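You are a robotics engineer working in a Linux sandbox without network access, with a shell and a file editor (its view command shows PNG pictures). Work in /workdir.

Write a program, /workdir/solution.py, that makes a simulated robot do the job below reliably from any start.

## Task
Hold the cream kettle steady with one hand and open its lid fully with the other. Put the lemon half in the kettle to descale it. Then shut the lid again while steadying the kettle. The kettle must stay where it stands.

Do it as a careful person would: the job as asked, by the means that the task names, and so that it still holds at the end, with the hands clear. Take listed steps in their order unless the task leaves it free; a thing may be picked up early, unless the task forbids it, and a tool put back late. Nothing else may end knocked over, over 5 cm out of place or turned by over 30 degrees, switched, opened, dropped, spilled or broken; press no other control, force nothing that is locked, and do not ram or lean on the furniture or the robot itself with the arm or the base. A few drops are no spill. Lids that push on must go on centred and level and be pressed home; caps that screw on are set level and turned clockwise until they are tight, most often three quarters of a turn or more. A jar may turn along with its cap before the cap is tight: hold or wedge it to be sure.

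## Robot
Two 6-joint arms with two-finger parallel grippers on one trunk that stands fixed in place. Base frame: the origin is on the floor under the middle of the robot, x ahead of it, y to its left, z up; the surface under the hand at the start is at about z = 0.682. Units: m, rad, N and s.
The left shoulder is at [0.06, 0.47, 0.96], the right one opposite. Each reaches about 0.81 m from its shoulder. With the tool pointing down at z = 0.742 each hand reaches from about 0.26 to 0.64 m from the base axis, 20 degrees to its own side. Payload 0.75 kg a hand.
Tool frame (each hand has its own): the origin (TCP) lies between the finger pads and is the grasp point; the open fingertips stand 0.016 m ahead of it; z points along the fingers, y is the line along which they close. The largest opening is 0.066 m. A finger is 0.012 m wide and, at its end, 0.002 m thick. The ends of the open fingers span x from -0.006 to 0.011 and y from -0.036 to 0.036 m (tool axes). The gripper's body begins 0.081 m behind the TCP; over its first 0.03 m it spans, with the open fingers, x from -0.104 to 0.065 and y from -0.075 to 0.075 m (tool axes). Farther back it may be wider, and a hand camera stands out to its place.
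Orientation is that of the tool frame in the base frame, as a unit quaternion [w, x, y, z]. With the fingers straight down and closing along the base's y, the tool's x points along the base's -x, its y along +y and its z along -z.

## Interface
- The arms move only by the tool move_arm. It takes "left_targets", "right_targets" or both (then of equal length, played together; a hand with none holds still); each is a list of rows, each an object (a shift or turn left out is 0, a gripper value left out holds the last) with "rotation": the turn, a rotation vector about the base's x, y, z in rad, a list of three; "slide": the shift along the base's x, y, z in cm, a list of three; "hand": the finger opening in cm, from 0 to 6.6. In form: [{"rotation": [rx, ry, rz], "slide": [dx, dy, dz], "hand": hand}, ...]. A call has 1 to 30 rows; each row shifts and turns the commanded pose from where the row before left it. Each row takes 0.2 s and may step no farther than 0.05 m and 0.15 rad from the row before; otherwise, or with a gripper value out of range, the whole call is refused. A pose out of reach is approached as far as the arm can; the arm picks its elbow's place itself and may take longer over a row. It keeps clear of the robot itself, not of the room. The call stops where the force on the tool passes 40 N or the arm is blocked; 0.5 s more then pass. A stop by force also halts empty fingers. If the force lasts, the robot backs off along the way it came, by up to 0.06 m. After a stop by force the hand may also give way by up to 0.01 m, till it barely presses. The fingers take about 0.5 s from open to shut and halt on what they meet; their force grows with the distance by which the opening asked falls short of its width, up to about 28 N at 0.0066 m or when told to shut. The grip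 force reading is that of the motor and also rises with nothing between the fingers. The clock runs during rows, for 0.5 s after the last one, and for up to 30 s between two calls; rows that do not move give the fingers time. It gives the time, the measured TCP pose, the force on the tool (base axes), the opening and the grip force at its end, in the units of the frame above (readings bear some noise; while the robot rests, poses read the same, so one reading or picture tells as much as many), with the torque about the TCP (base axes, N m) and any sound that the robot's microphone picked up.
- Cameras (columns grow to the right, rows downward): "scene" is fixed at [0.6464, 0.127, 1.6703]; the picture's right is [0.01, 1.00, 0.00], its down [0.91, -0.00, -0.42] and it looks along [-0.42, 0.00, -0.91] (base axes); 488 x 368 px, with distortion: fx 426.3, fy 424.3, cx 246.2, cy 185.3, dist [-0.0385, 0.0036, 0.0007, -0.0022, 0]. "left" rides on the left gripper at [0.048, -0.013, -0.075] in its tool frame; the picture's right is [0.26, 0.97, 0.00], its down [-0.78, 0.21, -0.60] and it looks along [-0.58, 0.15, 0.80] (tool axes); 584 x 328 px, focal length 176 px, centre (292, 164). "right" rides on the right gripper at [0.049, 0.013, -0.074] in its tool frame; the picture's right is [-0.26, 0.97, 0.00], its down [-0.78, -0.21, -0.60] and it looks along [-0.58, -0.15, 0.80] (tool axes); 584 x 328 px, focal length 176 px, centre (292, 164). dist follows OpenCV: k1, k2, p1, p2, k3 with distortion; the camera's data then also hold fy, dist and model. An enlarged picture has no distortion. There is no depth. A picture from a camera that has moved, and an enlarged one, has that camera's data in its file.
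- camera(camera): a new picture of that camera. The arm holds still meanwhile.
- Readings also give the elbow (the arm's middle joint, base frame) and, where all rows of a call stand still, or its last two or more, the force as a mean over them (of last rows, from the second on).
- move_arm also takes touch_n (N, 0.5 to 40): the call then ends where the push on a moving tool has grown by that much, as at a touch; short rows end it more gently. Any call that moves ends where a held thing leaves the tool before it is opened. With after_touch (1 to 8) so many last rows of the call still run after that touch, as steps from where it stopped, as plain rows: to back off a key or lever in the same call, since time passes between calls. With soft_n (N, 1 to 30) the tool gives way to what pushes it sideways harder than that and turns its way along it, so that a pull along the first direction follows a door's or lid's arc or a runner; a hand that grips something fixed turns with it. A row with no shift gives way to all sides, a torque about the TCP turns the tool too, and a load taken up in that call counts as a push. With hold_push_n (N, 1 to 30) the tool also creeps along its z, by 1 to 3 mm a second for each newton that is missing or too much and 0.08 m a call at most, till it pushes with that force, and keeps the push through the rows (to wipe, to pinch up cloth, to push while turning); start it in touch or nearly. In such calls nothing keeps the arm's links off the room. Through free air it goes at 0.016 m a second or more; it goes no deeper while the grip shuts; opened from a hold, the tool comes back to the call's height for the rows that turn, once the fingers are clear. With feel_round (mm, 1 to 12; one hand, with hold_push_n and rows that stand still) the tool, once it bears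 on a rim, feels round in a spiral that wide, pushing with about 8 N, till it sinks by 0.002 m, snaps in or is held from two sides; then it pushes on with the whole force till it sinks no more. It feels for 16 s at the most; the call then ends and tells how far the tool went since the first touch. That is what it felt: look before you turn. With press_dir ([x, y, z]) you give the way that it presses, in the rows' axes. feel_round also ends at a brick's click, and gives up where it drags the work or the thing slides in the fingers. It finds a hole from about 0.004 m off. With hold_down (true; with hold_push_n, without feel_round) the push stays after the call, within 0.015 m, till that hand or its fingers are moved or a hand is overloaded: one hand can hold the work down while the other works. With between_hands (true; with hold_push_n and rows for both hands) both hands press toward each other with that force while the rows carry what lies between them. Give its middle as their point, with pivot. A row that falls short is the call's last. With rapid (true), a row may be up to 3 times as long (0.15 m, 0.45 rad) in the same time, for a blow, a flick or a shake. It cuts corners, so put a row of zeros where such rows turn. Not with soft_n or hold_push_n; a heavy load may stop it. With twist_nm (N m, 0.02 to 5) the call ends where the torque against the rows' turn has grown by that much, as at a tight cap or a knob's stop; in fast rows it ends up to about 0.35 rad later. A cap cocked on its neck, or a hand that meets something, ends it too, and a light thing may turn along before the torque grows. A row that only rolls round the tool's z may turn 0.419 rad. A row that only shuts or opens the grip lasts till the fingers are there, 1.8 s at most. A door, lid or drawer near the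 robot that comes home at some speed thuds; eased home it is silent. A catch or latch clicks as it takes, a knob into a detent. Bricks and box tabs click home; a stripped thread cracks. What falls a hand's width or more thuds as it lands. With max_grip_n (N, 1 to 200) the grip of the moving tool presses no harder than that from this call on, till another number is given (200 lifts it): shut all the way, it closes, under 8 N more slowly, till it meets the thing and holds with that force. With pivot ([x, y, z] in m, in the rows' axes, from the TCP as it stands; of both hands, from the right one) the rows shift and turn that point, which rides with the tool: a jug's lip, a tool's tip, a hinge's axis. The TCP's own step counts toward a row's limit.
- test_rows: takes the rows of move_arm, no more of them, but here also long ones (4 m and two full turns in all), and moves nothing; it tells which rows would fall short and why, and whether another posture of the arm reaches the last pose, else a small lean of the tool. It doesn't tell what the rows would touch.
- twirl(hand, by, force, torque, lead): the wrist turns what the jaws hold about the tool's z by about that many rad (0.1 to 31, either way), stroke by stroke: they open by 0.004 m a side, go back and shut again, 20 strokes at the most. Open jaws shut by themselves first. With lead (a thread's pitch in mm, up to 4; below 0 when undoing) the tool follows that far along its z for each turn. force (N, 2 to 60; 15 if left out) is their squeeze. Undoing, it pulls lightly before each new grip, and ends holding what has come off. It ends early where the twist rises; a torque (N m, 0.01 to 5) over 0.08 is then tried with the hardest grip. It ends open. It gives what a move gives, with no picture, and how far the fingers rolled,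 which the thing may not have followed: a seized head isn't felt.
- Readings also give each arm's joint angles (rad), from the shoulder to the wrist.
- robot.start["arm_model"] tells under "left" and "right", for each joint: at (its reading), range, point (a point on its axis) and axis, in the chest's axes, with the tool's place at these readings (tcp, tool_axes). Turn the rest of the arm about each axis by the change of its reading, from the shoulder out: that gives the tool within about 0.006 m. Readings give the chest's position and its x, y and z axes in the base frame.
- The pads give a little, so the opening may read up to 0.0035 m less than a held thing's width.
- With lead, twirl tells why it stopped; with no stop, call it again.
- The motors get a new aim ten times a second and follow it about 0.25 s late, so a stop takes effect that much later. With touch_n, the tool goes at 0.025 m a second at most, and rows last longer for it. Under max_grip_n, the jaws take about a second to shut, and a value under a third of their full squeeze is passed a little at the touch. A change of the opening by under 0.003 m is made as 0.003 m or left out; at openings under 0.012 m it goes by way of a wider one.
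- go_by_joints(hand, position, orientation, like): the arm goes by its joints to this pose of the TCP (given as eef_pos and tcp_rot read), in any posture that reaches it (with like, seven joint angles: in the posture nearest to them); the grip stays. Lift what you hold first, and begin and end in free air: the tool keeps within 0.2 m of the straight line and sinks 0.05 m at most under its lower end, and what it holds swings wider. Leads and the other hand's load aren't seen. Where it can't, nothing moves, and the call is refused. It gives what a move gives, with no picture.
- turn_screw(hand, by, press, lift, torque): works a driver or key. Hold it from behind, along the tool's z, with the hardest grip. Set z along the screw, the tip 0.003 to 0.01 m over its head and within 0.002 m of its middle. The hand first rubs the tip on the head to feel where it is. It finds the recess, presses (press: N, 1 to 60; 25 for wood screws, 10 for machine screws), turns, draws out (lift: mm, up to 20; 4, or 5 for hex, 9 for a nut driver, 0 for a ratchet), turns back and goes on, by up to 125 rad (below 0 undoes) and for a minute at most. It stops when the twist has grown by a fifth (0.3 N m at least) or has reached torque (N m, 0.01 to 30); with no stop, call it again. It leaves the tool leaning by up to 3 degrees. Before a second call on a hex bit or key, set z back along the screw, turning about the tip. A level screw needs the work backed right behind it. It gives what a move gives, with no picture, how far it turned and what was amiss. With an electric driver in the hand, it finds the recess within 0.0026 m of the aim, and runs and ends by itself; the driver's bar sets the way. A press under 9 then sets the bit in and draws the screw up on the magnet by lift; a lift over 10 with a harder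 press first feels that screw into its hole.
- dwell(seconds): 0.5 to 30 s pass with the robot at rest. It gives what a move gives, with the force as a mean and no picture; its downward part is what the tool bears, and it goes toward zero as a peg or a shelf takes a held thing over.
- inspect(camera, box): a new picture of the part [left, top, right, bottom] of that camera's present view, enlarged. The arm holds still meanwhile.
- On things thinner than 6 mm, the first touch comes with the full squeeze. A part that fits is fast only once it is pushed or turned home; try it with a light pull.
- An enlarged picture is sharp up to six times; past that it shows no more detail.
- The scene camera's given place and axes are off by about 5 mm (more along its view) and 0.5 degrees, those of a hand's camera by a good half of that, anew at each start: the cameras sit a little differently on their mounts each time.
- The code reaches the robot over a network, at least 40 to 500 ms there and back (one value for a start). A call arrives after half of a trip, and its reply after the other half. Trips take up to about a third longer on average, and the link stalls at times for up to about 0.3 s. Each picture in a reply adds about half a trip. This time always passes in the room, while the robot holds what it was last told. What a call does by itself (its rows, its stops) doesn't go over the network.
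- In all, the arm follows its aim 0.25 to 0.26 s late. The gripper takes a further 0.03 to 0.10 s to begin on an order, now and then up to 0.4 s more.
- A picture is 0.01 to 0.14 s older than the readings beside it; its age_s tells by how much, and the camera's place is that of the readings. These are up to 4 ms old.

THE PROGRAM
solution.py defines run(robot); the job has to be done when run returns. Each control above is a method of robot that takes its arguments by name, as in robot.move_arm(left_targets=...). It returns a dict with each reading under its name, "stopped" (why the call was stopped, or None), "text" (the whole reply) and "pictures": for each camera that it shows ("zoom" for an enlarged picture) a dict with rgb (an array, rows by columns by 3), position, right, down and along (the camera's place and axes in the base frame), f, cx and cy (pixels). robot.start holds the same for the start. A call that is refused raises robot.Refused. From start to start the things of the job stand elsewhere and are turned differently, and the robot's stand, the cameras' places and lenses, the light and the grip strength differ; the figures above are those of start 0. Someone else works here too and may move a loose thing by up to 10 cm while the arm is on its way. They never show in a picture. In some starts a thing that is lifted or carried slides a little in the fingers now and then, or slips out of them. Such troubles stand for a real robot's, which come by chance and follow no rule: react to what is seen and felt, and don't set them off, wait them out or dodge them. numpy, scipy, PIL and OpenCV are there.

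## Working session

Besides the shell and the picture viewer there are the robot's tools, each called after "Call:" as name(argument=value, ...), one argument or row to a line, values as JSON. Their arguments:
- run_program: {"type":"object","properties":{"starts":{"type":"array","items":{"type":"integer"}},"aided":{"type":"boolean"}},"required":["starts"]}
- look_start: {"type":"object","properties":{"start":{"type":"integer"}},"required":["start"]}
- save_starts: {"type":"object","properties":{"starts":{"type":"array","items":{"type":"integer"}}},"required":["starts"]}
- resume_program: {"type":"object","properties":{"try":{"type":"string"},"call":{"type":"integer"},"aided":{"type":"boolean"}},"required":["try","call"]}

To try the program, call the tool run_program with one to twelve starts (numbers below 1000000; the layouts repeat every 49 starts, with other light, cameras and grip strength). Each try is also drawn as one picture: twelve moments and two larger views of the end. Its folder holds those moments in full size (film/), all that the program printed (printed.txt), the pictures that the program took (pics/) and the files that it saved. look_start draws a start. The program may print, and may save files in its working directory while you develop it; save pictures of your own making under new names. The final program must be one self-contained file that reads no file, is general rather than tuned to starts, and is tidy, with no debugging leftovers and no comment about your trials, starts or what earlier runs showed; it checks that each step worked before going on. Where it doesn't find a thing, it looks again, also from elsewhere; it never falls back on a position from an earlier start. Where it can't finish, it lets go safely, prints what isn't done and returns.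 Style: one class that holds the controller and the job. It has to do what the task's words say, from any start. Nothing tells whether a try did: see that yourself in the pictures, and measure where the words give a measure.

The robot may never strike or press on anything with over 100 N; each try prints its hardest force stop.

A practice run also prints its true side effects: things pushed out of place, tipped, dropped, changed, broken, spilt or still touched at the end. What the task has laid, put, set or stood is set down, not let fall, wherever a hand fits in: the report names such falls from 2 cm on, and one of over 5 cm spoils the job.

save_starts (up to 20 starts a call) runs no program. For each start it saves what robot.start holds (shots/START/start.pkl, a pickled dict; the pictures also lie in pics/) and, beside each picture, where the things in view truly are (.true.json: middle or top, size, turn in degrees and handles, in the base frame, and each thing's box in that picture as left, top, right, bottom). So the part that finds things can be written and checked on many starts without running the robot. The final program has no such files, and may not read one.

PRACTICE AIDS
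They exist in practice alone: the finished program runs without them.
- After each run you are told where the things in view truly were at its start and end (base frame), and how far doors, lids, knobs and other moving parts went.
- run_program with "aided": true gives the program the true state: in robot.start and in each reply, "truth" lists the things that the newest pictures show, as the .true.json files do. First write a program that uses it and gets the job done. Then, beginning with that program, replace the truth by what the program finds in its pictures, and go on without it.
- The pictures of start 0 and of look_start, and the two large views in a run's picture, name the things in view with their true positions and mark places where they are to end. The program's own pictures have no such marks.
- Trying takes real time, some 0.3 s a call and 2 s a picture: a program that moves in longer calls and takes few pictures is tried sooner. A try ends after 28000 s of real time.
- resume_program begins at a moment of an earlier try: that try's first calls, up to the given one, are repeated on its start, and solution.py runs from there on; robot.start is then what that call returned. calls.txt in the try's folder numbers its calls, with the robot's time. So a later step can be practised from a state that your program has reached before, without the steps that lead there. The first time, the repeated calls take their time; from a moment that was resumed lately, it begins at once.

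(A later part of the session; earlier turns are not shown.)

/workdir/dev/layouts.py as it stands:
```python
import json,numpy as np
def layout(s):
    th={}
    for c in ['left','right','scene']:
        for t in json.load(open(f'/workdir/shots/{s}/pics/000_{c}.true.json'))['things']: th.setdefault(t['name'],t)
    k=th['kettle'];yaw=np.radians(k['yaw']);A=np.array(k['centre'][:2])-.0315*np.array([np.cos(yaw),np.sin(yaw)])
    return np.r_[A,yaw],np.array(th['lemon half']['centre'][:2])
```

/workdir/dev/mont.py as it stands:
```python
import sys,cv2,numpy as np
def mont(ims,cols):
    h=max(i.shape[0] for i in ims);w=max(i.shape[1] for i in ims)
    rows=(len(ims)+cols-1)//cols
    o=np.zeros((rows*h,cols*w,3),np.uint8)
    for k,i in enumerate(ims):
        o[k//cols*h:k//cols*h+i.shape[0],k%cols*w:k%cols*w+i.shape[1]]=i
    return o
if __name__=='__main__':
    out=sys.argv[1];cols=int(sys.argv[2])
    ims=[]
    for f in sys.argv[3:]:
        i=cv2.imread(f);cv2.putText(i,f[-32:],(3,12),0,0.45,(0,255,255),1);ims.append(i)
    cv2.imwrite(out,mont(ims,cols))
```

```bash
cd /workdir && cat src/c_vision.py
```

```text
# ---------------------------------------------------------------- outlines

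# The estimated state: the things' places, the joints' reading errors and the cameras' mounts.
KETTLE, LID, LEMON = slice(0, 3), 3, slice(4, 6)
SLACK = {"left": slice(6, 12), "right": slice(12, 18)}
MOUNT = {"left": slice(18, 24), "right": slice(24, 30), "scene": slice(30, 36)}
SLACK_SPREAD = np.radians([1.0, 1.0, 1.0, 3.0, 3.0, 3.0])
STATE_SPREAD = np.r_[np.full(6, 1e-4), SLACK_SPREAD, SLACK_SPREAD,
                     np.tile(np.repeat([0.0025, 0.004], 3), 2), np.repeat([0.006, 0.008], 3)]

# Kinds of edge, by how much it counts that the outside is brighter, darker or less yellow.
DARK, CREAM, BRIGHT, EITHER, YELLOW = np.array(
    [[1.0, 0.3, 0.0], [0.7, 1.0, 1.0], [0.0, 1.0, 0.0], [1.0, 1.0, 0.0], [0.0, 0.0, 0.5]])
ON_KETTLE, ON_LID, ON_LEMON, ON_TOOL = range(4)

# The edges of the right hand's fingers as its camera sees them, y counted from the pad.
FINGER_EDGES = np.array([[[0.0179, -0.02, -0.028], [0.0094, -0.003, 0.0125]],
                         [[-0.001, 0.0, 0.0109], [-0.0112, 0.0, -0.0389]],
                         [[0.0094, 0.003, 0.0125], [0.0179, 0.02, -0.028]],
                         [[-0.0063, 0.0, -0.0443], [-0.0018, 0.0, 0.0021]]])


def rings(radii, heights, count=48):
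    angles = np.linspace(0.0, 2 * np.pi, count, endpoint=False)
    return np.vstack([np.c_[radius * np.cos(angles), radius * np.sin(angles), np.full(count, height)]
                      for radius, height in zip(radii, heights)])


QUARTER = np.linspace(0.0, np.pi / 2, 7)
BODY_CLOUD = rings(BODY_RADII, BODY_HEIGHTS)
RIM_CLOUD = rings([RIM_RADIUS] * 2, [BODY_HEIGHTS[-1], RIM_TOP])
LID_CLOUD = np.maximum(rings(LID_RADIUS * np.array([1.0, 1.0, 0.94, 0.75, 0.4]),
                             [0.197, 0.199, 0.2015, 0.2038, 0.206]), [LID_FRONT, -1.0, 0.0])
PLUG_CLOUD = np.maximum(rings([0.052], [LID_BOTTOM]), [LID_FRONT + 0.004, -1.0, 0.0])
KNOB_CLOUD = KNOB + rings(KNOB_RADIUS - 0.004 * (1 - np.sin(2 * QUARTER)), 0.004 * np.cos(2 * QUARTER), 24)
LEMON_CLOUD = rings(LEMON_RADIUS * np.cos(QUARTER), 0.026 * np.sin(QUARTER), 32)
SPOUT_ANGLES = np.linspace(-0.9, 0.9, 25)
SPOUT_RADII = RIM_RADIUS + 0.0209 * np.exp(-np.abs(SPOUT_ANGLES / 0.3027) ** 1.9)
SPOUT_EDGE = np.c_[-SPOUT_RADII * np.cos(SPOUT_ANGLES), SPOUT_RADII * np.sin(SPOUT_ANGLES), np.full(25, 0.1945)]


def edge(points, tangents, kind, carrier, keep=slice(None)):
    """Outline samples as rows of point, tangent (clockwise in the picture), kind and carrier."""
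    return np.c_[points, unit(tangents), np.tile(np.r_[kind, carrier], (len(points), 1))][keep]


def silhouette(cloud, eye, spacing):
    """Points and tangents along the outline of a convex cloud as seen from the eye."""
    along = unit(cloud.mean(0) - eye)
    right = unit(np.cross(along, [0.6, 0.48, 0.64]))
    rays = cloud - eye
    flat = np.c_[rays @ right, rays @ np.cross(along, right)] / np.maximum(rays @ along, 1e-3)[:, None]
    corners = cv2.convexHull(1000 * flat.astype(np.float32), returnPoints=False)[:, 0]
    loop = cloud[np.r_[corners, corners[0]]]
    points = resample(loop, int(np.linalg.norm(np.diff(loop, axis=0), axis=1).sum() / spacing) + 2)[:-1]
    return points, np.roll(points, -1, 0) - np.roll(points, 1, 0)


def behind_kettle(points, eye, lid):
    """Which of these points, in kettle axes, the body or the lid hides from the eye."""
    steps = np.r_[np.arange(0.002, 0.03, 0.004), np.arange(0.03, 0.26, 0.008)]
    steps = np.minimum(steps, np.linalg.norm(eye - points, axis=1)[:, None])
    probes = points[:, None] + unit(eye - points)[:, None] * steps[..., None]
    height, shut = probes[..., 2], swung(probes, -lid)
    wall = np.interp(height, BODY_HEIGHTS, BODY_RADII) - 0.0025
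    in_body = (np.hypot(probes[..., 0], probes[..., 1]) < wall) & (height < RIM_TOP - 0.002)
    in_lid = ((np.hypot(shut[..., 0], shut[..., 1]) < LID_RADIUS - 0.002) & (shut[..., 0] > LID_FRONT + 0.002)
              & (shut[..., 2] > 0.194) & (shut[..., 2] < 0.203))
    return (in_body | in_lid).any(1)


def kettle_outline(state, view):
    eye, lid = in_kettle_axes(state, eye_of(state, view)), state[LID]
    body, tangents = silhouette(BODY_CLOUD, eye, 0.006)
    foot = body[:, 2] < BODY_HEIGHTS[0] + 0.001
    parts = [edge(body, tangents, BRIGHT, ON_KETTLE, foot),
             edge(body, tangents, CREAM, ON_KETTLE, ~foot & (body[:, 2] < 0.175))]
    rim, tangents = silhouette(RIM_CLOUD, eye, 0.005)
    shown = (rim[:, 0] > -0.025) & ((rim[:, 2] < BODY_HEIGHTS[-1] + 0.001) | (lid > 0.3))
    parts += [edge(rim, tangents, EITHER, ON_KETTLE, shown),
              edge(SPOUT_EDGE, np.gradient(SPOUT_EDGE, axis=0), EITHER, ON_KETTLE)]
    for sense in (1, -1):
        outward = unit(np.cross(sense * HANDLE_TANGENTS, HANDLE - eye))
        parts.append(edge(HANDLE + HANDLE_RADIUS * outward, sense * HANDLE_TANGENTS, DARK, ON_KETTLE))
    cloud = np.vstack([LID_CLOUD, PLUG_CLOUD]) if lid > 0.3 else LID_CLOUD
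    brim, tangents = silhouette(cloud, swung(eye, -lid), 0.005)
    parts += [edge(brim, tangents, DARK, ON_LID, (brim[:, 0] > LID_FRONT + 0.002) | (lid > 0.3)),
              edge(*silhouette(KNOB_CLOUD, swung(eye, -lid), 0.003), EITHER, ON_LID)]
    outline = np.vstack(parts)
    points = np.where(outline[:, 9:] == ON_LID, swung(outline[:, :3], lid), outline[:, :3])
    return outline[~behind_kettle(points, eye, lid)]


def lemon_outline(state, view):
    eye, place = eye_of(state, view), np.r_[state[LEMON], COUNTER]
    points, tangents = silhouette(LEMON_CLOUD, eye - place, 0.003)
    hidden = behind_kettle(in_kettle_axes(state, points + place), in_kettle_axes(state, eye), state[LID])
    return edge(points, tangents, YELLOW, ON_LEMON, ~hidden)


def finger_outline(state, view):
    mirror = -SIDE[view.camera]
    ends = (FINGER_EDGES + np.array([-1, -1, 1, 1])[:, None, None] * view.gap / 2 * Y) * [1.0, mirror, 1.0]
    return np.vstack([edge(np.linspace(start, end, 14), np.tile(mirror * (end - start), (14, 1)), DARK, ON_TOOL)
                      for start, end in ends])


# ---------------------------------------------------------------- pictures

def camera_error(state, view):
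    """The turn and shift that take the camera from where it is reported to where it is."""
    mount, given = state[MOUNT[view.camera]], np.asarray(view.picture["position"])
    turn = Rotation.from_rotvec(mount[3:]).as_matrix()
    if view.camera == "scene":
        return turn, given + mount[:3] - turn @ given
    (read_at, true_at), (read, true) = forward(
        view.camera, np.array([view.joints, view.joints + state[SLACK[view.camera]]]))[:2]
    turn = true @ turn @ read.T
    return turn, true_at + true @ (read.T @ (given - read_at) + mount[:3]) - turn @ given


def eye_of(state, view):
    turn, shift = camera_error(state, view)
    return turn @ view.picture["position"] + shift


def placed(state, view, points, carriers):
    """Outline points in the base frame."""
    if carriers[0] == ON_TOOL:
        position, turn = forward(view.camera, view.joints + state[SLACK[view.camera]])[:2]
        return points @ turn.T + position
    if carriers[0] == ON_LEMON:
        return points + np.r_[state[LEMON], COUNTER]
    points = np.where(carriers[:, None] == ON_LID, swung(points, state[LID]), points)
    return points @ spin(2, state[2]).T + [state[0], state[1], COUNTER]


def camera_axes(picture):
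    return np.array([picture["right"], picture["down"], picture["along"]], float)


def pixels(state, view, points):
    """Where points of the base frame appear in the picture."""
    picture = view.picture
    turn, shift = camera_error(state, view)
    local = ((points - shift) @ turn - picture["position"]) @ camera_axes(picture).T
    x, y = np.moveaxis(local[..., :2] / np.maximum(local[..., 2:], 1e-4), -1, 0)
    k1, k2, p1, p2, k3 = picture.get("dist", np.zeros(5))
    square = np.minimum(x * x + y * y, 1.0)
    gain = 1 + square * (k1 + square * (k2 + square * k3))
    x, y = x * gain + 2 * p1 * x * y + p2 * (square + 2 * x * x), y * gain + 2 * p2 * x * y + p1 * (square + 2 * y * y)
    return np.stack([picture["cx"] + picture["f"] * x, picture["cy"] + picture.get("fy", picture["f"]) * y], -1)


def sample(image, spots):
    spots = (np.clip(spots, -10.0, 1e4) - 0.5).astype(np.float32)
    return cv2.remap(image, spots[..., 0], spots[..., 1], cv2.INTER_LINEAR, borderValue=0)


def channels(view, blur):
    """Brightness and yellowness on a logarithmic scale."""
    logs = np.log(cv2.GaussianBlur(view.picture["rgb"].astype(np.float32), (0, 0), blur) + 12)
    return np.dstack([logs.mean(2), 1.5 * (logs[..., :2].mean(2) - logs[..., 2])])


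def gradients(view, blur):
    image = channels(view, blur) * np.float32(np.sqrt(blur) / 8)
    return np.dstack([cv2.Sobel(image, cv2.CV_32F, 1, 0), cv2.Sobel(image, cv2.CV_32F, 0, 1)])


def edge_strength(slopes, spots, normals, kinds):
    """How much the picture looks like the expected edge; one row of spots for each normal."""
    slope = sample(slopes, spots)
    right, down = normals[:, None, :1], normals[:, None, 1:]
    outward = slope[..., :2] * right + slope[..., 2:] * down
    oblique = 1.5 * np.abs(slope[..., :2] * down - slope[..., 2:] * right)
    brighter, darker, paler = kinds.T[..., None]
    light = np.maximum(brighter * outward[..., 0], -darker * outward[..., 0]) - oblique[..., 0]
    return np.maximum(light, 0.0) + paler * np.maximum(-outward[..., 1] - oblique[..., 1], 0.0)


def certainty(strength):
    return (strength / (strength + 0.03)) ** 2


def visible_outline(state, view, model):
    """The samples of a model's outline that the picture shows, their pixels and their normals."""
    outline = model(state, view)
    if len(outline) == 0:
        return outline, np.zeros((0, 2)), np.zeros((0, 2))
    points = placed(state, view, outline[:, :3], outline[:, 9])
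    spots = pixels(state, view, points)
    ahead = pixels(state, view, placed(state, view, outline[:, :3] + 1e-4 * outline[:, 3:6], outline[:, 9]))
    shown = ((spots > 4) & (spots < np.array(view.picture["rgb"].shape[1::-1]) - 4)).all(1)
    if model is not finger_outline:
        eye = eye_of(state, view)
        centres, radii = view.obstacles(state)
        rays, reach = unit(points - eye), np.linalg.norm(points - eye, axis=1)
        along = np.clip(rays @ (centres - eye).T, 0.0, reach[:, None])
        missed = np.linalg.norm(eye + along[..., None] * rays[:, None] - centres, axis=2)
        shown &= (missed > radii + 0.003).all(1)
    return outline[shown], spots[shown], unit(ahead - spots)[shown, ::-1] * [1.0, -1.0]


def pixel_slopes(state, view, outline, directions):
    """How the outline's pixels move along each of these directions of the state."""
    def spots(moved):
        return pixels(moved, view, placed(moved, view, outline[:, :3], outline[:, 9]))
    here = spots(state)
    return np.stack([spots(state + 1e-3 * direction) - here for direction in directions.T], -1) / 1e-3


def nearest_edges(slopes, spots, normals, kinds, spread):
    """For each sample, the offset along its normal to the likeliest edge, and that edge's weight."""
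    offsets = np.arange(-np.ceil(2.5 * spread) - 1, np.ceil(2.5 * spread) + 1.1, 0.5)
    strength = edge_strength(slopes, spots[:, None] + normals[:, None] * offsets[:, None], normals, kinds)
    before, here, after = strength[:, :-2], strength[:, 1:-1], strength[:, 2:]
    weights = certainty(here) * ((here >= before) & (here > after)) * np.exp(-0.5 * (offsets[1:-1] / spread) ** 2)
    between = 0.25 * (before - after) / np.minimum(before - 2 * here + after, -1e-9)
    best = np.arange(len(spots)), weights.argmax(1)
    return (offsets[1:-1] + np.clip(between, -0.3, 0.3))[best], weights[best]


def refine(mean, root, view, model, slopes, step, spreads):
    """Pull the outline onto the picture's edges; the state is mean + root @ step."""
    for index, spread in enumerate(spreads):
        state = mean + root @ step
        outline, spots, normals = visible_outline(state, view, model)
        if len(outline) < 16:
            return SimpleNamespace(score=0.0, merit=0.0)
        moves = pixel_slopes(state, view, outline, root)
        design, first = (moves * normals[..., None]).sum(1), step
        for _ in range(3):
            offsets, weights = nearest_edges(slopes, spots + moves @ (step - first), normals, outline[:, 6:9], spread)
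            trust = weights * min(1.0, 40 / (weights.sum() + 1e-9)) / (spreads[-1] * spread)
            information = design.T @ (design * trust[:, None]) + np.eye(len(step))
            step = step + np.linalg.solve(information, design.T @ (trust * offsets) - step)
    return SimpleNamespace(mean=mean + root @ step, cov=root @ np.linalg.solve(information, root.T),
                           score=weights.mean(), count=len(weights), surprise=step @ step,
                           lid_weights=weights[outline[:, 9] == ON_LID],
                           merit=weights.mean() * np.exp(-0.004 * step @ step))


def fit(mean, cov, view, model):
    """The state that best lays a model's outline on the picture, with its covariance and a score."""
    outline, spots, normals = visible_outline(mean, view, model)
    if len(outline) < 16:
        return SimpleNamespace(score=0.0, merit=0.0)
    root = np.linalg.cholesky(cov)
    moves = pixel_slopes(mean, view, outline, root)
    sizes, modes = np.linalg.svd((moves * normals[..., None]).sum(1), full_matrices=False)[1:]
    blur = np.clip(sizes[0] / np.sqrt(len(outline)) / 4, 1.0, 4.0)
    guesses = np.random.default_rng(0).normal(size=(4000, 6)) * 1.3
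    guesses = (guesses * (sizes[:6] > blur * np.sqrt(len(outline)) / 2)) @ modes[:6]
    shifted = spots[:, None] + np.swapaxes(moves @ guesses.T, 1, 2)
    merits = certainty(edge_strength(gradients(view, blur), shifted, normals, outline[:, 6:9])).mean(0)
    merits *= np.exp(-0.01 * (guesses ** 2).sum(1))
    slopes, fits = gradients(view, 1.0), []
    while len(fits) < 4 and merits.max() > 0:
        best = merits.argmax()
        fits.append(refine(mean, root, view, model, slopes, guesses[best], (2 * blur, 1 + blur, 1.6, 1.2)))
        merits[np.abs(shifted - shifted[:, best, None]).mean((0, 2)) < 2 * blur] = 0.0
    return max(fits, key=lambda found: found.merit, default=SimpleNamespace(score=0.0, merit=0.0))


def loosened(mean, cov, part, value, spread):
    """The belief with one part of the state replaced by a rough guess."""
    mean, cov = mean.copy(), cov.copy()
    mean[part] = value
    indices = np.atleast_1d(np.arange(len(mean))[part])
    cov[indices], cov[:, indices] = 0.0, 0.0
    cov[indices, indices] = np.square(spread)
    return mean, cov


def peaks(values, places, count, apart):
    """The places of the highest values, each at least this far from those before it."""
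    values, found = values.copy(), []
    while len(found) < count and values.max(initial=0.0) > 0:
        found.append(places[values.argmax()])
        values[np.linalg.norm(places - found[-1], axis=1) < apart] = 0.0
    return found


COUNTER_GRID = np.stack(grid(np.arange(0.2, 0.72, 0.005), np.arange(-0.45, 0.45, 0.005)), 1)


def ring_spots(mean, view, radius, height):
    """The pixels of a level circle round each place of the counter's grid, one row for each angle."""
    ring = rings([radius], [COUNTER + height], 20)
    return pixels(mean, view, ring[:, None] + np.pad(COUNTER_GRID, ((0, 0), (0, 1))))


def search_kettle(mean, cov, view):
    """Find the kettle anywhere on the counter: first a dark disc at its height, then the yaw."""
    light = channels(view, 1.5)[..., 0]
    inside, outside = (ring_spots(mean, view, radius, HINGE[2]) for radius in (0.047, 0.068))
    contrast = np.clip(sample(light, outside) - sample(light, inside), -0.3, 0.6).mean(0)
    contrast *= (sample(light, inside) > 0).mean(0) > 0.7
    slopes, guesses = gradients(view, 2.0), []
    nudges = np.stack(grid([-3.0, 0.0, 3.0], [-3.0, 0.0, 3.0]), 1)
    for place in peaks(contrast, COUNTER_GRID, 6, 0.03) + [mean[:2]]:
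        for yaw in around(10):
            guess = np.r_[place, yaw, mean[3:]]
            outline, spots, normals = visible_outline(guess, view, kettle_outline)
            if len(outline) > 60:
                strength = edge_strength(slopes, spots[:, None] + nudges, normals, outline[:, 6:9])
                guesses.append((certainty(strength).mean(0).max(), *guess[KETTLE]))
    guesses = np.array(guesses).reshape(-1, 4)
    fits = [fit(*loosened(mean, cov, KETTLE, guess, [0.008, 0.008, 0.15]), view, kettle_outline)
            for guess in peaks(guesses[:, 0], guesses[:, 1:], 4, 0.3)]
    return max(fits, key=lambda found: found.merit, default=SimpleNamespace(score=0.0))


def search_lemon(mean, cov, view):
    """Find the lemon anywhere on the counter as a yellow dome of its size."""
    yellow = channels(view, 1.0)[..., 1]
    inside, outside = (sample(yellow, ring_spots(mean, view, radius, 0.008)) for radius in (0.015, 0.036))
    contrast = np.percentile(inside, 30, axis=0) - np.maximum(np.percentile(outside, 70, axis=0), 0.0)
    fits = [fit(*loosened(mean, cov, LEMON, place, 0.006), view, lemon_outline)
            for place in peaks(np.where(contrast > 0.8, contrast, 0.0), COUNTER_GRID, 1, 0.04)]
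    return max(fits, key=lambda found: found.merit, default=SimpleNamespace(score=0.0))
```

```bash
cd /workdir && sed -n 1,330p src/d_job.py
```

```text
# ---------------------------------------------------------------- the job

PARK = {hand: inverse(hand, np.array([0.3, 0.45 * SIDE[hand], 1.1]), spin(1, np.pi - 0.29), 1) for hand in HANDS}
DRIFT = np.array([0.002, 0.003, 0.003, 0.005, 0.005, 0.005])  # of the joints' errors between two looks
LEMON_GRIP_N, FULL_GRIP_N = 7.0, 200.0


def mirrored(hand, joints):
    """The left arm counts its rolling joints the other way round."""
    return joints * np.where([True, False, False, True, False, True], -SIDE[hand], 1.0)


def believable(found):
    return found.score > 0.34 and found.count >= 24 and found.surprise < 60


class KettleJob:
    """The controller of both arms, the estimate of the scene, and the steps of the job."""

    def __init__(self, robot):
        self.robot = robot
        self.mean, self.cov = np.zeros(len(STATE_SPREAD)), np.diag(STATE_SPREAD ** 2)
        self.joints, self.gap, self.force, self.sounds = {}, {}, {}, ""
        self.read(robot.start)
        self.aim = dict(self.joints)  # the commanded joints
        self.gripped_at = {}  # the joints at which each hand closed on what it holds
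        self.near = set()  # the hands that are within the standoff of a thing
        self.carrier = self.carried_from = self.plan = self.stand = None

    # ------------------------------------------------------------ moving

    def read(self, reply):
        for hand in HANDS:
            self.joints[hand] = mirrored(hand, np.delete(reply[hand + "_joint angles"], 2))
            self.gap[hand] = reply[hand + "_finger_gap"]
            self.force[hand] = np.linalg.norm(reply[hand + "_ft_force"])
        self.sounds += " ".join(line for line in reply["text"].splitlines() if line.startswith("heard"))
        return reply["stopped"]

    def posture(self, hand):
        return self.joints[hand] + self.mean[SLACK[hand]]

    def tool(self, hand):
        return forward(hand, self.posture(hand))[:2]

    def balls(self, hand):
        return arm_balls(hand, self.posture(hand), self.gap[hand])

    def at_kettle(self, pose):
        return to_base(self.mean[KETTLE], *pose)

    def strain(self, hand):
        """How far something holds the tool back, beyond what weight and friction explain."""
        joints = self.joints[hand]
        sag, play = lag(hand, joints)
        lead = self.aim[hand] - joints - sag
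        return jacobian(hand, joints) @ (lead - np.clip(lead, -play, play))

    def drive(self, hand, goals, pace):
        """Command the joints through these readings, ahead by their lag; tells why it stopped."""
        aims, here = [self.aim[hand]], self.joints[hand]
        for goal in goals:
            (sag, play), step = lag(hand, goal), goal - here
            moving = np.abs(step) > 0.0015
            aim = goal + sag + np.where(moving, np.sign(step) * play, np.clip(aims[-1] - goal - sag, -play, play))
            start = np.clip(aims[-1], *np.sort([aim - step * moving, aim], axis=0))
            here = np.where(moving, goal, here)
            for first, last, stride in ((aims[-1], start, 0.03), (start, aim, pace)):
                length = np.linalg.norm(np.subtract(*forward(hand, np.array([first, last]))[0]))
                count = max(length / stride, np.abs(last - first).sum() / 0.08)
                aims += list(np.linspace(first, last, int(count + (0.5 if last is start else 1.0)) + 1)[1:])
        self.aim[hand] = aims[-1]
        positions, turns = forward(hand, np.array(aims))[:2]
        rows = [{"slide": (100 * slide).tolist(), "rotation": turn_between(before, after).tolist()}
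                for slide, before, after in zip(np.diff(positions, axis=0), turns, turns[1:])]
        for first in range(0, len(rows), 30):
            stopped = self.read(self.robot.move_arm(**{hand + "_targets": rows[first:first + 30]}))
            if stopped:
                self.aim[hand] = self.joints[hand]
                return stopped
        return None

    def readings_for(self, hand, position, turn):
        """The joint readings that truly bring the tool to these poses in the present posture."""
        here = self.posture(hand)
        joints = inverse(hand, position, turn, np.sign(here[4]))
        if np.isnan(joints).any():
            raise RuntimeError("the %s hand cannot reach that far" % hand)
        return self.joints[hand] + (joints - here + np.pi) % (2 * np.pi) - np.pi

    def follow(self, hand, position, turn, pace=0.008):
        """Lead the tool through these poses while it touches something; the soft joints give way."""
        goals = self.readings_for(hand, position, turn).reshape(-1, 6)
        for _ in range(6):
            if not self.drive(hand, goals, pace):
                return
            if not self.stretched(hand):
                break
            goals = goals[min(np.abs(goals - self.joints[hand]).sum(1).argmin() + 1, len(goals) - 1):]
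        raise RuntimeError("the %s arm was stopped" % hand)

    def stretched(self, hand):
        """Near full reach the joints' friction alone can read as a force that stops a move."""
        return np.linalg.norm(forward(hand, self.joints[hand])[3] - SHOULDER[hand]) > 0.54

    def move(self, hand, position, turn, within=0.01, pace=0.015):
        """Go straight to a pose and correct what is left over, unless something is in the way."""
        start, start_turn = self.tool(hand)
        shares = np.linspace(0.0, 1.0, int(np.linalg.norm(position - start) / 0.03) + 2)[1:, None]
        turns = Rotation.from_rotvec(shares * turn_between(start_turn, turn)).as_matrix() @ start_turn
        self.follow(hand, start + shares * (position - start), turns, pace)
        for _ in range(3):
            miss = position - self.tool(hand)[0]
            if np.linalg.norm(miss) < within or np.linalg.norm(self.strain(hand)) > 0.004:
                break
            step = np.linalg.solve(jacobian(hand, self.posture(hand))[:, :3], miss)
            self.drive(hand, [self.joints[hand] + np.pad(np.clip(step, -0.03, 0.03), (0, 3))], pace)
        if np.linalg.norm(position - self.tool(hand)[0]) > within + 0.008:
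            raise RuntimeError("the %s hand did not get to its place" % hand)

    def lean(self, hand, force):
        """Push on what the hand grips with this force, given in kettle axes."""
        rest = self.gripped_at[hand]
        torques = jacobian(hand, rest).T @ turned(spin(2, self.mean[2]), force)
        return self.drive(hand, [rest + torques / STIFFNESS], 0.004)

    def set_gap(self, hand, gap, grip_n=FULL_GRIP_N):
        self.read(self.robot.move_arm(**{hand + "_targets": [{"hand": 100 * gap}]}, max_grip_n=grip_n))

    def grip(self, hand, thing, least, most, grip_n=FULL_GRIP_N):
        self.set_gap(hand, 0.0, grip_n)
        if not least < self.gap[hand] < most:
            raise RuntimeError("the %s hand missed the %s" % (hand, thing))
        self.gripped_at[hand] = self.joints[hand]

    def routes(self, hand, target):
        """Ways through two raised postures to the target that keep clear of everything, best first."""
        start = self.posture(hand)
        lift, fold, turn = grid([0.0, 0.2, 0.45], [0.0, 0.7], [0.0, 0.35 * SIDE[hand]])
        detours = np.pad(np.c_[turn, -lift, fold * lift], ((0, 0), (0, 3)))
        vias = [np.vstack([end + detours, np.r_[PARK[hand][:3], end[3:]]]) for end in (start, target)]
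        routes = np.array([[start, first, second, target] for first in vias[0] for second in vias[1]])
        legs = np.diff(routes, axis=1)
        samples = routes[:, :3, None] + np.linspace(0.0, 1.0, 12)[:, None] * legs[:, :, None]
        balls = arm_balls(hand, samples, self.gap[hand])
        room = np.minimum(clearance(balls, self.mean[KETTLE], self.mean[LID]),
                          room_between(balls, self.balls(OTHER[hand]))).min(-1)
        lengths = np.linalg.norm(legs * [3.0, 3.0, 2.0, 1.0, 1.0, 0.5], axis=-1)
        cost = (lengths * (1 + shortfall(room, 0.06, 0.012).mean(-1))).sum(1)
        needed = min(0.015, room[0, 0, 0] - 0.003, room[0, -1, -1] - 0.003)
        clear = (room.min((1, 2)) > needed) & (limit_room(routes[:, 1:3]).min(1) > -0.15)
        return [routes[k] for k in np.argsort(cost) if clear[k]]

    def swing_to(self, hand, joints):
        """One short move by the joints to these readings."""
        sag, play = lag(hand, joints)
        aim = np.clip(joints + sag + np.sign(joints - self.joints[hand]) * play, JOINT_LOW + 0.02, JOINT_HIGH - 0.02)
        position, turn = forward(hand, aim)[:2]
        stopped = self.read(self.robot.go_by_joints(
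            hand=hand, position=position.tolist(), orientation=np.roll(Rotation.from_matrix(turn).as_quat(), 1).tolist(),
            like=np.insert(mirrored(hand, aim), 2, 0.0).tolist()))
        self.aim[hand] = self.joints[hand] if stopped else aim
        if stopped:
            raise RuntimeError("the %s arm was stopped on its way: %s" % (hand, stopped))

    def travel(self, hand, target):
        """Go round the kettle and the other arm to a posture."""
        for choice in range(4):
            routes = self.routes(hand, target)
            if len(routes) <= 3 * choice:
                break
            route = routes[3 * choice] - self.mean[SLACK[hand]]
            try:
                for start, end in zip(route, route[1:]):
                    count = int(np.ceil((np.abs(end - start) / [0.6, 0.6, 0.6, 0.9, 0.9, 1.6]).max() - 0.01))
                    for joints in np.linspace(start, end, count + 1)[1:]:
                        self.swing_to(hand, joints)
                return
            except self.robot.Refused:
                continue
        raise RuntimeError("no free way for the %s arm" % hand)

    def back_off(self, hand, distance=STANDOFF):
        if hand in self.near:
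            self.move(hand, *backed(*self.tool(hand), distance))
            self.near.discard(hand)

    def let_go(self, hand):
        """Give up what the hand holds without a jolt, and draw the hand back."""
        if hand == self.carrier:
            self.put_back(hand)
        if hand in self.gripped_at:
            self.drive(hand, [self.gripped_at.pop(hand)], 0.004)
        if self.gap[hand] < HANDLE_GAP - 0.004:
            self.set_gap(hand, HANDLE_GAP)
        self.back_off(hand)

    def park(self, hand):
        self.let_go(hand)
        if np.abs(self.posture(hand) - PARK[hand]).max() > 0.2:
            self.travel(hand, PARK[hand])

    # ------------------------------------------------------------ seeing

    def view(self, camera, picture=None):
        """A picture together with the arms' readings and the balls that may hide things in it."""
        joints, gaps, carrier = dict(self.joints), dict(self.gap), self.carrier

        def obstacles(state):
            centres, radii = [], []
            for hand in HANDS:
                posture = joints[hand] + state[SLACK[hand]]
                shown = BALLS < (2 * len(FINGER_BALLS) if hand == camera else len(BALLS))
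                centres.append(arm_balls(hand, posture, gaps[hand])[shown])
                radii.append(BALL_RADII[shown])
                if hand == carrier:
                    centres.append([forward(hand, posture)[0]])
                    radii.append([LEMON_RADIUS + 0.004])
            return np.concatenate(centres), np.concatenate(radii)

        picture = picture or self.robot.camera(camera=camera)["pictures"][camera]
        return SimpleNamespace(camera=camera, picture=picture, joints=joints.get(camera), gap=gaps.get(camera),
                               obstacles=obstacles)

    def close_view(self, point, radius):
        """An enlarged scene picture of the space round a point."""
        whole = SimpleNamespace(camera="scene", picture=self.robot.start["pictures"]["scene"])
        spots = pixels(self.mean, whole, point + radius * np.vstack([np.eye(3), -np.eye(3)]))
        size = np.array(whole.picture["rgb"].shape[1::-1])
        low = np.clip(spots.min(0), 0, size - 40)
        box = np.r_[low, np.clip(spots.max(0), low + 40, size)].astype(int).tolist()
        return self.view("scene", self.robot.inspect(camera="scene", box=box)["pictures"]["zoom"])

    def doubt(self, part, spread):
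        indices = np.arange(len(self.mean))[part]
        self.cov[indices, indices] += np.square(spread)

    def adopt(self, found):
        if believable(found):
            self.mean, self.cov = found.mean, (found.cov + found.cov.T) / 2
        return believable(found)

    def assume_lid(self, angle, spread=0.005):
        self.mean, self.cov = loosened(self.mean, self.cov, LID, angle, spread)

    def look(self, hand, model=kettle_outline):
        """Correct the estimate from a picture of this hand's camera; tells whether the thing is there."""
        view = self.view(hand)
        self.doubt(SLACK[hand], DRIFT)
        if model is lemon_outline:
            self.doubt(LEMON, 0.002)
            return self.adopt(fit(self.mean, self.cov, view, model)) or self.adopt(search_lemon(self.mean, self.cov, view))
        if self.adopt(fit(self.mean, self.cov, view, model)):
            return True
        self.doubt(SLACK[hand], 4 * DRIFT)
        self.doubt(KETTLE, [0.005, 0.005, 0.05])
        return self.adopt(fit(self.mean, self.cov, view, model))

    def kettle_view(self):
        return self.close_view(self.at_kettle((np.array([0.02, 0.0, 0.17]), np.eye(3)))[0], 0.19)

    def lid_is_open(self):
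        """The mouth is as dark as the lid, so it is the outline of the upright lid that tells."""
        view = self.kettle_view()
        self.doubt(KETTLE, [0.001, 0.001, 0.015])
        upright = fit(*loosened(self.mean, self.cov, LID, OPEN, 0.02), view, kettle_outline)
        if upright.score and upright.lid_weights.size >= 15 and upright.lid_weights.mean() > 0.3 and self.adopt(upright):
            self.assume_lid(OPEN)
            return True
        if not self.adopt(fit(*loosened(self.mean, self.cov, LID, min(self.mean[LID], AJAR), 0.02), view, kettle_outline)):
            raise RuntimeError("the lid cannot be seen")
        return False

    def lid_angle(self, hand, guess, spread):
        """Measure the lid's angle with this hand's camera."""
        self.assume_lid(guess, spread)
        self.look(hand)
        return self.mean[LID]

    def search(self, finder):
        """Look for a thing all over the counter; failing that, again with the arms aside and from their cameras."""
        if self.adopt(finder(self.mean, self.cov, self.view("scene"))):
            return True
        for hand in self.hands_in_leaving_order():
            self.park(hand)
            self.set_gap(hand, WIDE)
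        return any(self.adopt(finder(self.mean, self.cov, self.view(camera))) for camera in ("scene",) + HANDS)

    def hands_in_leaving_order(self):
        return sorted(HANDS, key=lambda hand: self.plan is not None and hand == self.plan.hold.hand)

    def approach(self, plan, pose, gap, distances, model=kettle_outline):
        """Go to a grip's standoff and close in on `pose`, looking before each step; tells whether the thing stayed."""
        hand, planned = plan.hand, pose()[0]
        self.back_off(hand)
        standoff = inverse(hand, *backed(*pose(), STANDOFF), np.sign(plan.joints[0, 4]))
        fits = np.abs(standoff - plan.joints[0]).max() < 0.6
        if gap is not None and abs(gap - self.gap[hand]) > 0.002:
            self.set_gap(hand, gap)
        self.travel(hand, standoff if fits else plan.joints[0])
        for step, distance in enumerate(distances):
            seen = self.look(hand, model) or (step > 0 and model is kettle_outline and self.gripped_at)
            if not seen or np.linalg.norm(pose()[0] - planned) > 0.03:
                return False
            self.near.add(hand)
            self.move(hand, *backed(*pose(), distance), within=0.0025 + distance / 10)
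        return True

    def approach_kettle(self, plan, pose, gap, distances):
        if not self.approach(plan, lambda: self.at_kettle(pose), gap, distances):
            raise RuntimeError("the %s hand does not see the kettle where it was" % plan.hand)

    # ------------------------------------------------------------ the steps

    def survey(self):
        """Find the kettle, move the arms aside and measure their errors against it."""
        pictures = self.robot.start["pictures"]
        for hand in HANDS:
            self.adopt(fit(self.mean, self.cov, self.view(hand, pictures[hand]), finger_outline))
        self.mean[KETTLE] = [0.45, 0.1, 0.0]
        self.adopt(search_kettle(self.mean, self.cov, self.view("scene", pictures["scene"])))
        for hand in HANDS:
            self.park(hand)
            self.adopt(fit(self.mean, self.cov, self.view(hand), finger_outline))
        self.find_kettle()

    def find_kettle(self):
        if not self.search(search_kettle):
            raise RuntimeError("the kettle was not found")
        if not self.lid_is_open():
```

```bash
cd /workdir && sed -n 330,600p src/d_job.py; cat src/e_debug.py; cat dev/brief.py; cat dev/off.py
```

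```text
        if not self.lid_is_open():
            self.assume_lid(np.clip(self.mean[LID], 0.0, AJAR), 0.02)
        self.plan = plan_lid(self.mean[KETTLE])
        if self.plan is None:
            raise RuntimeError("the kettle's handle and lid are out of reach")

    def hold_kettle(self):
        plan = self.plan.hold
        if plan.hand not in self.gripped_at:
            self.park(OTHER[plan.hand])
            self.approach_kettle(plan, handle_pose(plan.grip), HANDLE_GAP, (0.035, 0.0))
            self.grip(plan.hand, "handle", 0.014, 0.032)
            self.doubt(KETTLE, [0.002, 0.002, 0.02])
            self.steady(0.0)

    def steady(self, pull):
        """Bear down on the handle, the harder the more the other hand pulls at the lid."""
        self.lean(self.plan.hold.hand, [-1.5 - 0.3 * pull, 0.0, -5.0 - 0.8 * pull])

    def grip_knob(self, lid):
        plan = self.plan.knob
        standoff = SimpleNamespace(hand=plan.hand, joints=plan.joints[::-1] if lid > 1.0 else plan.joints)
        self.approach_kettle(standoff, knob_pose(plan.grip, lid), KNOB_GAP, (0.03, 0.0))
        self.grip(plan.hand, "knob", 0.015, 0.03)

    def swing_lid(self, start, end):
        plan = self.plan.knob
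        lids = np.linspace(start, end, int(abs(end - start) / 0.08) + 2)[1:]
        self.follow(plan.hand, *self.at_kettle(knob_pose(plan.grip, lids)))
        self.gripped_at[plan.hand] = self.joints[plan.hand]
        if self.gap[plan.hand] < 0.013:
            raise RuntimeError("the knob slipped out of the fingers")

    def free_catch(self):
        """Pull the knob up, harder by steps, till the lid comes."""
        hand = self.plan.knob.hand
        start = self.tool(hand)[0]
        for pull in np.arange(3.0, 34.0, 3.0):
            if pull > 6.0:
                self.steady(pull - 6.0)
            self.lean(hand, [0.1 * pull, 0.0, pull])
            if self.gap[hand] < 0.013:
                break
            if (self.tool(hand)[0] - start)[2] > 0.005:
                self.steady(0.0)
                return
        raise RuntimeError("the lid's catch did not give")

    def get_under_lid(self):
        """Slip the lower finger into the slot in front of the lid; where it is held back, aim lower or higher."""
        plan = self.plan.fork
        hand = plan.hand
        entry, under = fork_pose(plan.grip, FORK_LIDS[0], tip=SLOT), fork_pose(plan.grip, FORK_LIDS[0])
        self.approach_kettle(plan, backed(*entry, 0.012), WIDE, (0.025, 0.0))
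        for shift in (0.0, 0.003, -0.003, 0.006):
            shift = shift * plan.grip["flip"] * entry[1][:, 1]
            self.look(hand)
            self.move(hand, *self.at_kettle(backed(entry[0] + shift, entry[1], 0.006)), within=0.0015)
            inside = self.at_kettle((under[0] + shift, under[1]))
            self.follow(hand, *inside, 0.004)
            if (inside[0] - self.tool(hand)[0]) @ inside[1][:, 2] < 0.004:
                return
            self.move(hand, *self.at_kettle(backed(*entry, 0.014)))
        raise RuntimeError("the finger did not get under the lid")

    def lift_with_finger(self):
        plan = self.plan.fork
        self.follow(plan.hand, *self.at_kettle(fork_pose(plan.grip, np.linspace(FORK_LIDS[0], FORK_LIDS[2], 7)[1:])))
        self.follow(plan.hand, *self.at_kettle(fork_pose(plan.grip, np.linspace(FORK_LIDS[2], FORK_LIDS[-1], 12)[1:])))
        self.assume_lid(OPEN, 0.05)
        self.back_off(plan.hand)

    def open_lid(self):
        if self.mean[LID] > 1.0:
            return
        opener = self.plan.knob.hand
        self.hold_kettle()
        self.grip_knob(self.mean[LID] if self.mean[LID] > AJAR / 2 else 0.0)
        self.free_catch()
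        if self.plan.fork:
            self.swing_lid(UNLATCHED, AJAR + 0.03)
            self.assume_lid(AJAR, 0.02)
            self.let_go(opener)
            self.get_under_lid()
            self.lift_with_finger()
        else:
            self.swing_lid(0.1, OPEN + 0.02)
            self.assume_lid(OPEN, 0.05)
            self.let_go(opener)
        self.park(opener)
        if not self.lid_is_open():
            raise RuntimeError("the lid did not stay open")

    def pick_lemon(self, plan):
        """Tells whether the hand got the lemon."""
        hand = plan.hand
        if not self.approach(plan, lambda: lemon_pose(plan.grip, self.mean[LEMON]), WIDE, (0.045, 0.015, 0.0), lemon_outline):
            return False
        for _ in range(3):
            if np.linalg.norm(self.strain(hand)) > 0.005 or self.gap[hand] < WIDE - 0.001:
                self.move(hand, *raised(*self.tool(hand), 0.002))
            self.set_gap(hand, 0.0, LEMON_GRIP_N)
            if self.gap[hand] < 0.058:
                break
        if not 0.02 < self.gap[hand] < 0.058:
            self.set_gap(hand, WIDE)
            return False
        self.carrier, self.carried_from = hand, self.posture(hand)
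        return True

    def check_lemon(self):
        if self.gap[self.carrier] < 0.018:
            self.carrier = None
            raise RuntimeError("the lemon slipped out of the fingers")

    def put_back(self, hand):
        """Set the lemon down where it was picked up."""
        self.carrier = None
        if self.gap[hand] > 0.018:
            pose = forward(hand, self.carried_from)[:2]
            if np.linalg.norm(self.tool(hand)[0] - pose[0]) > 0.07:
                self.back_off(hand, 0.05)
                self.travel(hand, inverse(hand, *raised(*pose, 0.06), np.sign(self.carried_from[4])))
            self.near.add(hand)
            self.move(hand, *pose, within=0.004)
            self.set_gap(hand, WIDE)

    def hand_on(self, plan):
        """Move the lemon low over the counter to where the other hand can take it."""
        hand, place = plan.hand, np.array([plan.grip["x"], plan.grip["y"]])
        self.move(hand, *raised(*self.tool(hand), 0.012), within=0.004)
        self.move(hand, *raised(*lemon_pose(plan.grip, place), 0.012), within=0.004)
        self.check_lemon()
        self.follow(hand, *lemon_pose(plan.grip, place), 0.004)
        self.set_gap(hand, WIDE)
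        self.carrier = None
        self.mean, self.cov = loosened(self.mean, self.cov, LEMON, place, 0.01)
        self.park(hand)

    def drop_lemon(self, plan):
        hand = plan.hand
        self.move(hand, *raised(*self.tool(hand), 0.06))
        self.near.discard(hand)
        self.check_lemon()
        self.approach_kettle(plan, drop_pose(plan.grip, False), None, (0.04, 0.0))
        self.check_lemon()
        self.look(hand)
        self.move(hand, *self.at_kettle(drop_pose(plan.grip)), within=0.003, pace=0.008)
        self.check_lemon()
        self.set_gap(hand, DROP_GAP)
        self.carrier = None
        self.read(self.robot.dwell(seconds=0.5))
        self.move(hand, *self.at_kettle(drop_pose(plan.grip, False)), within=0.004)
        self.back_off(hand)

    def put_lemon_in(self):
        for _ in range(6):
            if not self.search(search_lemon):
                raise RuntimeError("the lemon was not found")
            holder = self.plan.hold.hand if self.plan.hold.hand in self.gripped_at else None
            plan = plan_lemon(self.mean[KETTLE], self.mean[LEMON], holder, self.balls(self.plan.hold.hand))
            if plan is None:
                raise RuntimeError("the lemon is out of reach")
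            if not plan.holding:
                for hand in self.hands_in_leaving_order():
                    if hand == plan.pick.hand:
                        self.let_go(hand)
                    else:
                        self.park(hand)
            if not self.pick_lemon(plan.pick):
                self.park(plan.pick.hand)
            elif plan.drop:
                return self.drop_lemon(plan.drop)
            else:
                self.hand_on(plan.pick)
        raise RuntimeError("no hand could take the lemon to the kettle")

    def lower_with_fingers(self):
        """Hook the open lid with the upper finger, then let it ride down on the lower one."""
        plan = self.plan.fork
        hand, gap = plan.hand, plan.grip["gap"]
        standoff = SimpleNamespace(hand=hand, joints=plan.joints[::-1])
        self.approach_kettle(standoff, backed(*fork_pose(plan.grip, OPEN, gap), 0.003), WIDE, (0.045, 0.0))
        self.set_gap(hand, gap)
        self.follow(hand, *self.at_kettle(fork_pose(plan.grip, np.linspace(OPEN, FORK_LIDS[-3], 8)[1:], gap)))
        self.set_gap(hand, WIDE)
        self.follow(hand, *self.at_kettle(fork_pose(plan.grip, np.linspace(FORK_LIDS[-3], FORK_LIDS[0], 12)[1:])))
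        self.follow(hand, *self.at_kettle(backed(*fork_pose(plan.grip, FORK_LIDS[0], tip=SLOT), 0.01)), 0.004)
        self.assume_lid(AJAR, 0.02)
        self.back_off(hand)
        if self.lid_is_open():
            raise RuntimeError("the finger did not hook the lid")

    def press_home(self):
        hand, self.sounds = self.plan.knob.hand, ""
        for push in np.arange(3.0, 31.0, 3.0):
            if self.lean(hand, [-0.2 * push, 0.0, -push]) or "click" in self.sounds:
                break
        return "click" in self.sounds

    def shut_lid(self):
        opener = self.plan.knob.hand
        self.hold_kettle()
        if self.lid_is_open():
            if self.plan.fork:
                self.lower_with_fingers()
                self.grip_knob(AJAR)
            else:
                self.grip_knob(OPEN)
                self.swing_lid(OPEN, AJAR + 0.02)
        else:
            self.assume_lid(AJAR, 0.02)
            self.grip_knob(AJAR)
        clicked = self.press_home()
        self.let_go(opener)
        if self.lid_angle(opener, AJAR / 2, 0.03) > AJAR / 2 and not clicked:
            raise RuntimeError("the lid did not latch")
        self.assume_lid(0.0)

    def clear(self):
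        for hand in self.hands_in_leaving_order():
            self.park(hand)

    def recover(self):
        """Let go of everything and take stock."""
        self.clear()
        if self.plan:
            self.find_kettle()

    def run(self):
        steps = [("find the kettle", self.survey), ("open the lid", self.open_lid),
                 ("put the lemon half in the kettle", self.put_lemon_in), ("shut the lid", self.shut_lid),
                 ("move the hands clear", self.clear)]
        setbacks = 0
        while steps and setbacks < 5:
            try:
                if setbacks:
                    self.recover()
                while steps:
                    steps[0][1]()
                    steps.pop(0)
            except (RuntimeError, self.robot.Refused) as trouble:
                print("Setback while trying to %s: %s" % (steps[0][0], trouble))
                setbacks += 1
        if steps:
            self.give_up()
        print("Not done: " + ", ".join(name for name, _ in steps) if steps else "Done.")

    def give_up(self):
        for hand in self.hands_in_leaving_order():
            try:
                self.park(hand)
            except (RuntimeError, self.robot.Refused) as trouble:
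                print("The %s hand is not clear: %s" % (hand, trouble))


def run(robot):
    KettleJob(robot).run()


import time as _t, pickle as _p
np.set_printoptions(precision=3, suppress=True, linewidth=200)
class Debug(KettleJob):
    n = 0; depth = 0; last = None; rec = []; ctx = ''; views = []; tr = None
    def log(s, *a): print('%5.0f' % s.last.get('time', 0), ' ' * s.depth, *a, flush=True)
    def read(s, reply):
        s.last = reply; st = KettleJob.read(s, reply)
        if hasattr(s, 'aim'): s.rec.append(dict(t=reply.get('time'), aim=dict(s.aim), q=dict(s.joints), f=dict(s.force), st=st, ctx=s.ctx, held=list(s.gripped_at), gap=dict(s.gap)))
        h = [l for l in reply['text'].splitlines() if l.startswith('heard')]
        if st or h: s.log('!!', st, h, {k: round(v) for k, v in s.force.items()})
        return st
    def truth(s, tag=''):
        if 'truth' not in s.robot.start: return
        th = {t['name']: t for t in s.robot.camera(camera='scene')['truth']}; o = tag; s.tr = th
        if 'kettle' in th: k = th['kettle']; o += ' K %s %s tilt %s' % (k['centre'][:2], k['yaw'], k['tilt'])
        if 'kettle lid' in th: o += ' lid %s' % th['kettle lid']['now']
        if 'lemon half' in th: k = th['lemon half']; o += ' L %s tilt %s' % (k['centre'], k['tilt'])
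        s.log('TRUE', o)
    def view(s, camera, picture=None):
        s.v = v = KettleJob.view(s, camera, picture); s.n += 1
        pic = dict(v.picture); pic['rgb'] = cv2.imencode('.png', pic['rgb'])[1]
        s.views.append(dict(n=s.n, camera=camera, picture=pic, joints=dict(s.joints), gaps=dict(s.gap), carrier=s.carrier, mean=s.mean.copy(), cov=s.cov.copy(), truth=s.tr))
        return v
    def adopt(s, f):
        ok = KettleJob.adopt(s, f); v = s.v
        if f.score:
            s.log('see %d %s %.2f n%d s%.0f %s K %s lid %.1f L %s' % (s.n, v.camera, f.score, f.count, f.surprise, ('ok' if ok else 'BAD') + (' lw%.2f' % f.lid_weights.mean() if f.lid_weights.size else ''), f.mean[:3], np.degrees(f.mean[3]), f.mean[4:6]), np.round(f.mean[SLACK[v.camera]] * 1e3) if v.camera != 'scene' else '')
        else: s.log('see %d %s nothing' % (s.n, v.camera))
        im = (255 * (v.picture['rgb'][:, :, ::-1] / 255.) ** .7).astype(np.uint8).copy(); st = f.mean if f.score else s.mean
        for m, c in ((kettle_outline, (0, 0, 255)), (lemon_outline, (255, 0, 0))) + (((finger_outline, (0, 255, 0)),) if v.camera != 'scene' else ()):
            for u in visible_outline(st, v, m)[1]: cv2.circle(im, (int(u[0] * 16 - 8), int(u[1] * 16 - 8)), 12, c, -1, shift=4)
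        cv2.imwrite('v%02d.jpg' % s.n, im)
        return ok
    def move(s, hand, p, t, **k):
        c = s.calls; KettleJob.move(s, hand, p, t, **k)
        s.log('move', hand[0], 'err', np.round((s.tool(hand)[0] - p) * 1e3, 1), 'calls', s.calls - c, 'F%.0f' % s.force[hand], 'strain %.1f' % (1e3 * np.linalg.norm(s.strain(hand))))
    calls = 0
    def drive(s, *a):
        s.calls += 1; s.ctx = ('drive', a[0], a[2] if len(a) > 2 else 0)
        try: return KettleJob.drive(s, *a)
        finally: s.ctx = ''
    def swing_to(s, h, j):
        KettleJob.swing_to(s, h, j); s.rec[-1].update(aim=dict(s.aim), ctx=('swing', h, 0))
    def lean(s, hand, f):
        r = KettleJob.lean(s, hand, f)
        s.log('lean', hand[0], np.array(f), 'moved', np.round((forward(hand, s.joints[hand])[0] - forward(hand, s.gripped_at[hand])[0]) @ spin(2, s.mean[2]) * 1e3, 1), 'F%.0f' % s.force[hand], 'gap', s.gap[hand]); return r
    def set_gap(s, hand, gap, *a):
        KettleJob.set_gap(s, hand, gap, *a); s.log('gap', hand[0], gap, '->', s.gap[hand], s.last[hand + '_grasp_force'])
    def follow(s, hand, p, t, pace=0.008):
        KettleJob.follow(s, hand, p, t, pace)
        if pace != 0.015: s.log('follow', hand[0], 'err', np.round((s.tool(hand)[0] - p.reshape(-1, 3)[-1]) @ spin(2, s.mean[2]) * 1e3, 1), 'F%.0f' % s.force[hand], 'strain', np.round(s.strain(hand) @ spin(2, s.mean[2]) * 1e3, 1)); s.truth()
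    def approach(s, plan, *a):
        if hasattr(plan, 'grip'): s.log('plan', plan.hand, '%.1f' % plan.cost, {k: round(float(np.degrees(v) if k in ('azimuth', 'elevation', 'pitch', 'skew', 'last_pitch', 'veer', 'roll') else v), 3) for k, v in plan.grip.items()})
        return KettleJob.approach(s, plan, *a)
def _wrap(name):
    def f(s, *a):
        s.log('>', name); s.depth += 1
        try: return getattr(KettleJob, name)(s, *a)
        finally: s.depth -= 1; s.truth('after ' + name)
    setattr(Debug, name, f)
for _n in 'hold_kettle grip_knob free_catch get_under_lid lift_with_finger open_lid pick_lemon hand_on drop_lemon lower_with_fingers press_home shut_lid recover'.split(): _wrap(_n)
def run(robot):
    t = _t.time(); d = Debug(robot)
    try: d.run()
    finally: _p.dump(d.rec, open('rec.pkl', 'wb')); _p.dump(d.views, open('views.pkl', 'wb')); print('real %.0f s, robot %.0f s' % (_t.time() - t, d.last['time']))
import sys,glob,re
for f in sorted(glob.glob(f'/workdir/runs/{sys.argv[1]}_start*/printed.txt')):
    L=open(f).read().splitlines(); print('==',f.split('/')[-2],L[-1] if L else '')
    for l in L:
        if re.search(sys.argv[2] if len(sys.argv)>2 else r'Setback|!!|Not done|BAD|Traceback|Error',l): print(l[:170])
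import sys,pickle,json,time;sys.path.insert(0,'/workdir/dev')
from layouts import layout
from mont import mont
exec(''.join(open(f'/workdir/src/{n}.py').read() for n in('a_geometry','b_planner','c_vision')))
np.set_printoptions(precision=3,suppress=True,linewidth=200)
def jn(st,h):
    q=np.delete(np.array(st[h+'_joint angles']),2);q[[0,3,5]]*=-SIDE[h];return q
def mkview(cam,pic,st):
    J={h:jn(st,h) for h in HANDS};G={h:st[h+'_finger_gap'] for h in HANDS}
    def obstacles(state):
        b=[arm_balls(h,J[h]+state[SLACK[h]],G[h])[:18 if h==cam else None] for h in HANDS]
        return np.vstack(b),np.concatenate([BALL_RADII[:len(x)] for x in b])
    return SimpleNamespace(camera=cam,picture=pic,joints=J.get(cam),gap=G.get(cam),obstacles=obstacles)
def draw(state,view,models,txt='',scale=1):
    im=(255*(view.picture['rgb'][:,:,::-1]/255.)**.7).astype(np.uint8).copy()
    if scale!=1: im=cv2.resize(im,None,fx=scale,fy=scale,interpolation=cv2.INTER_CUBIC)
    for m in models:
        o,sp,n=visible_outline(state,view,m)
        for u,k in zip(sp*scale,n):
            cv2.circle(im,(int(u[0]*16-8),int(u[1]*16-8)),12,(0,0,255),-1,shift=4)
    cv2.putText(im,txt,(3,im.shape[0]-6),0,.45,(0,255,255));return im
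def fresh(): return np.zeros(36),np.diag(STATE_SPREAD**2)
```

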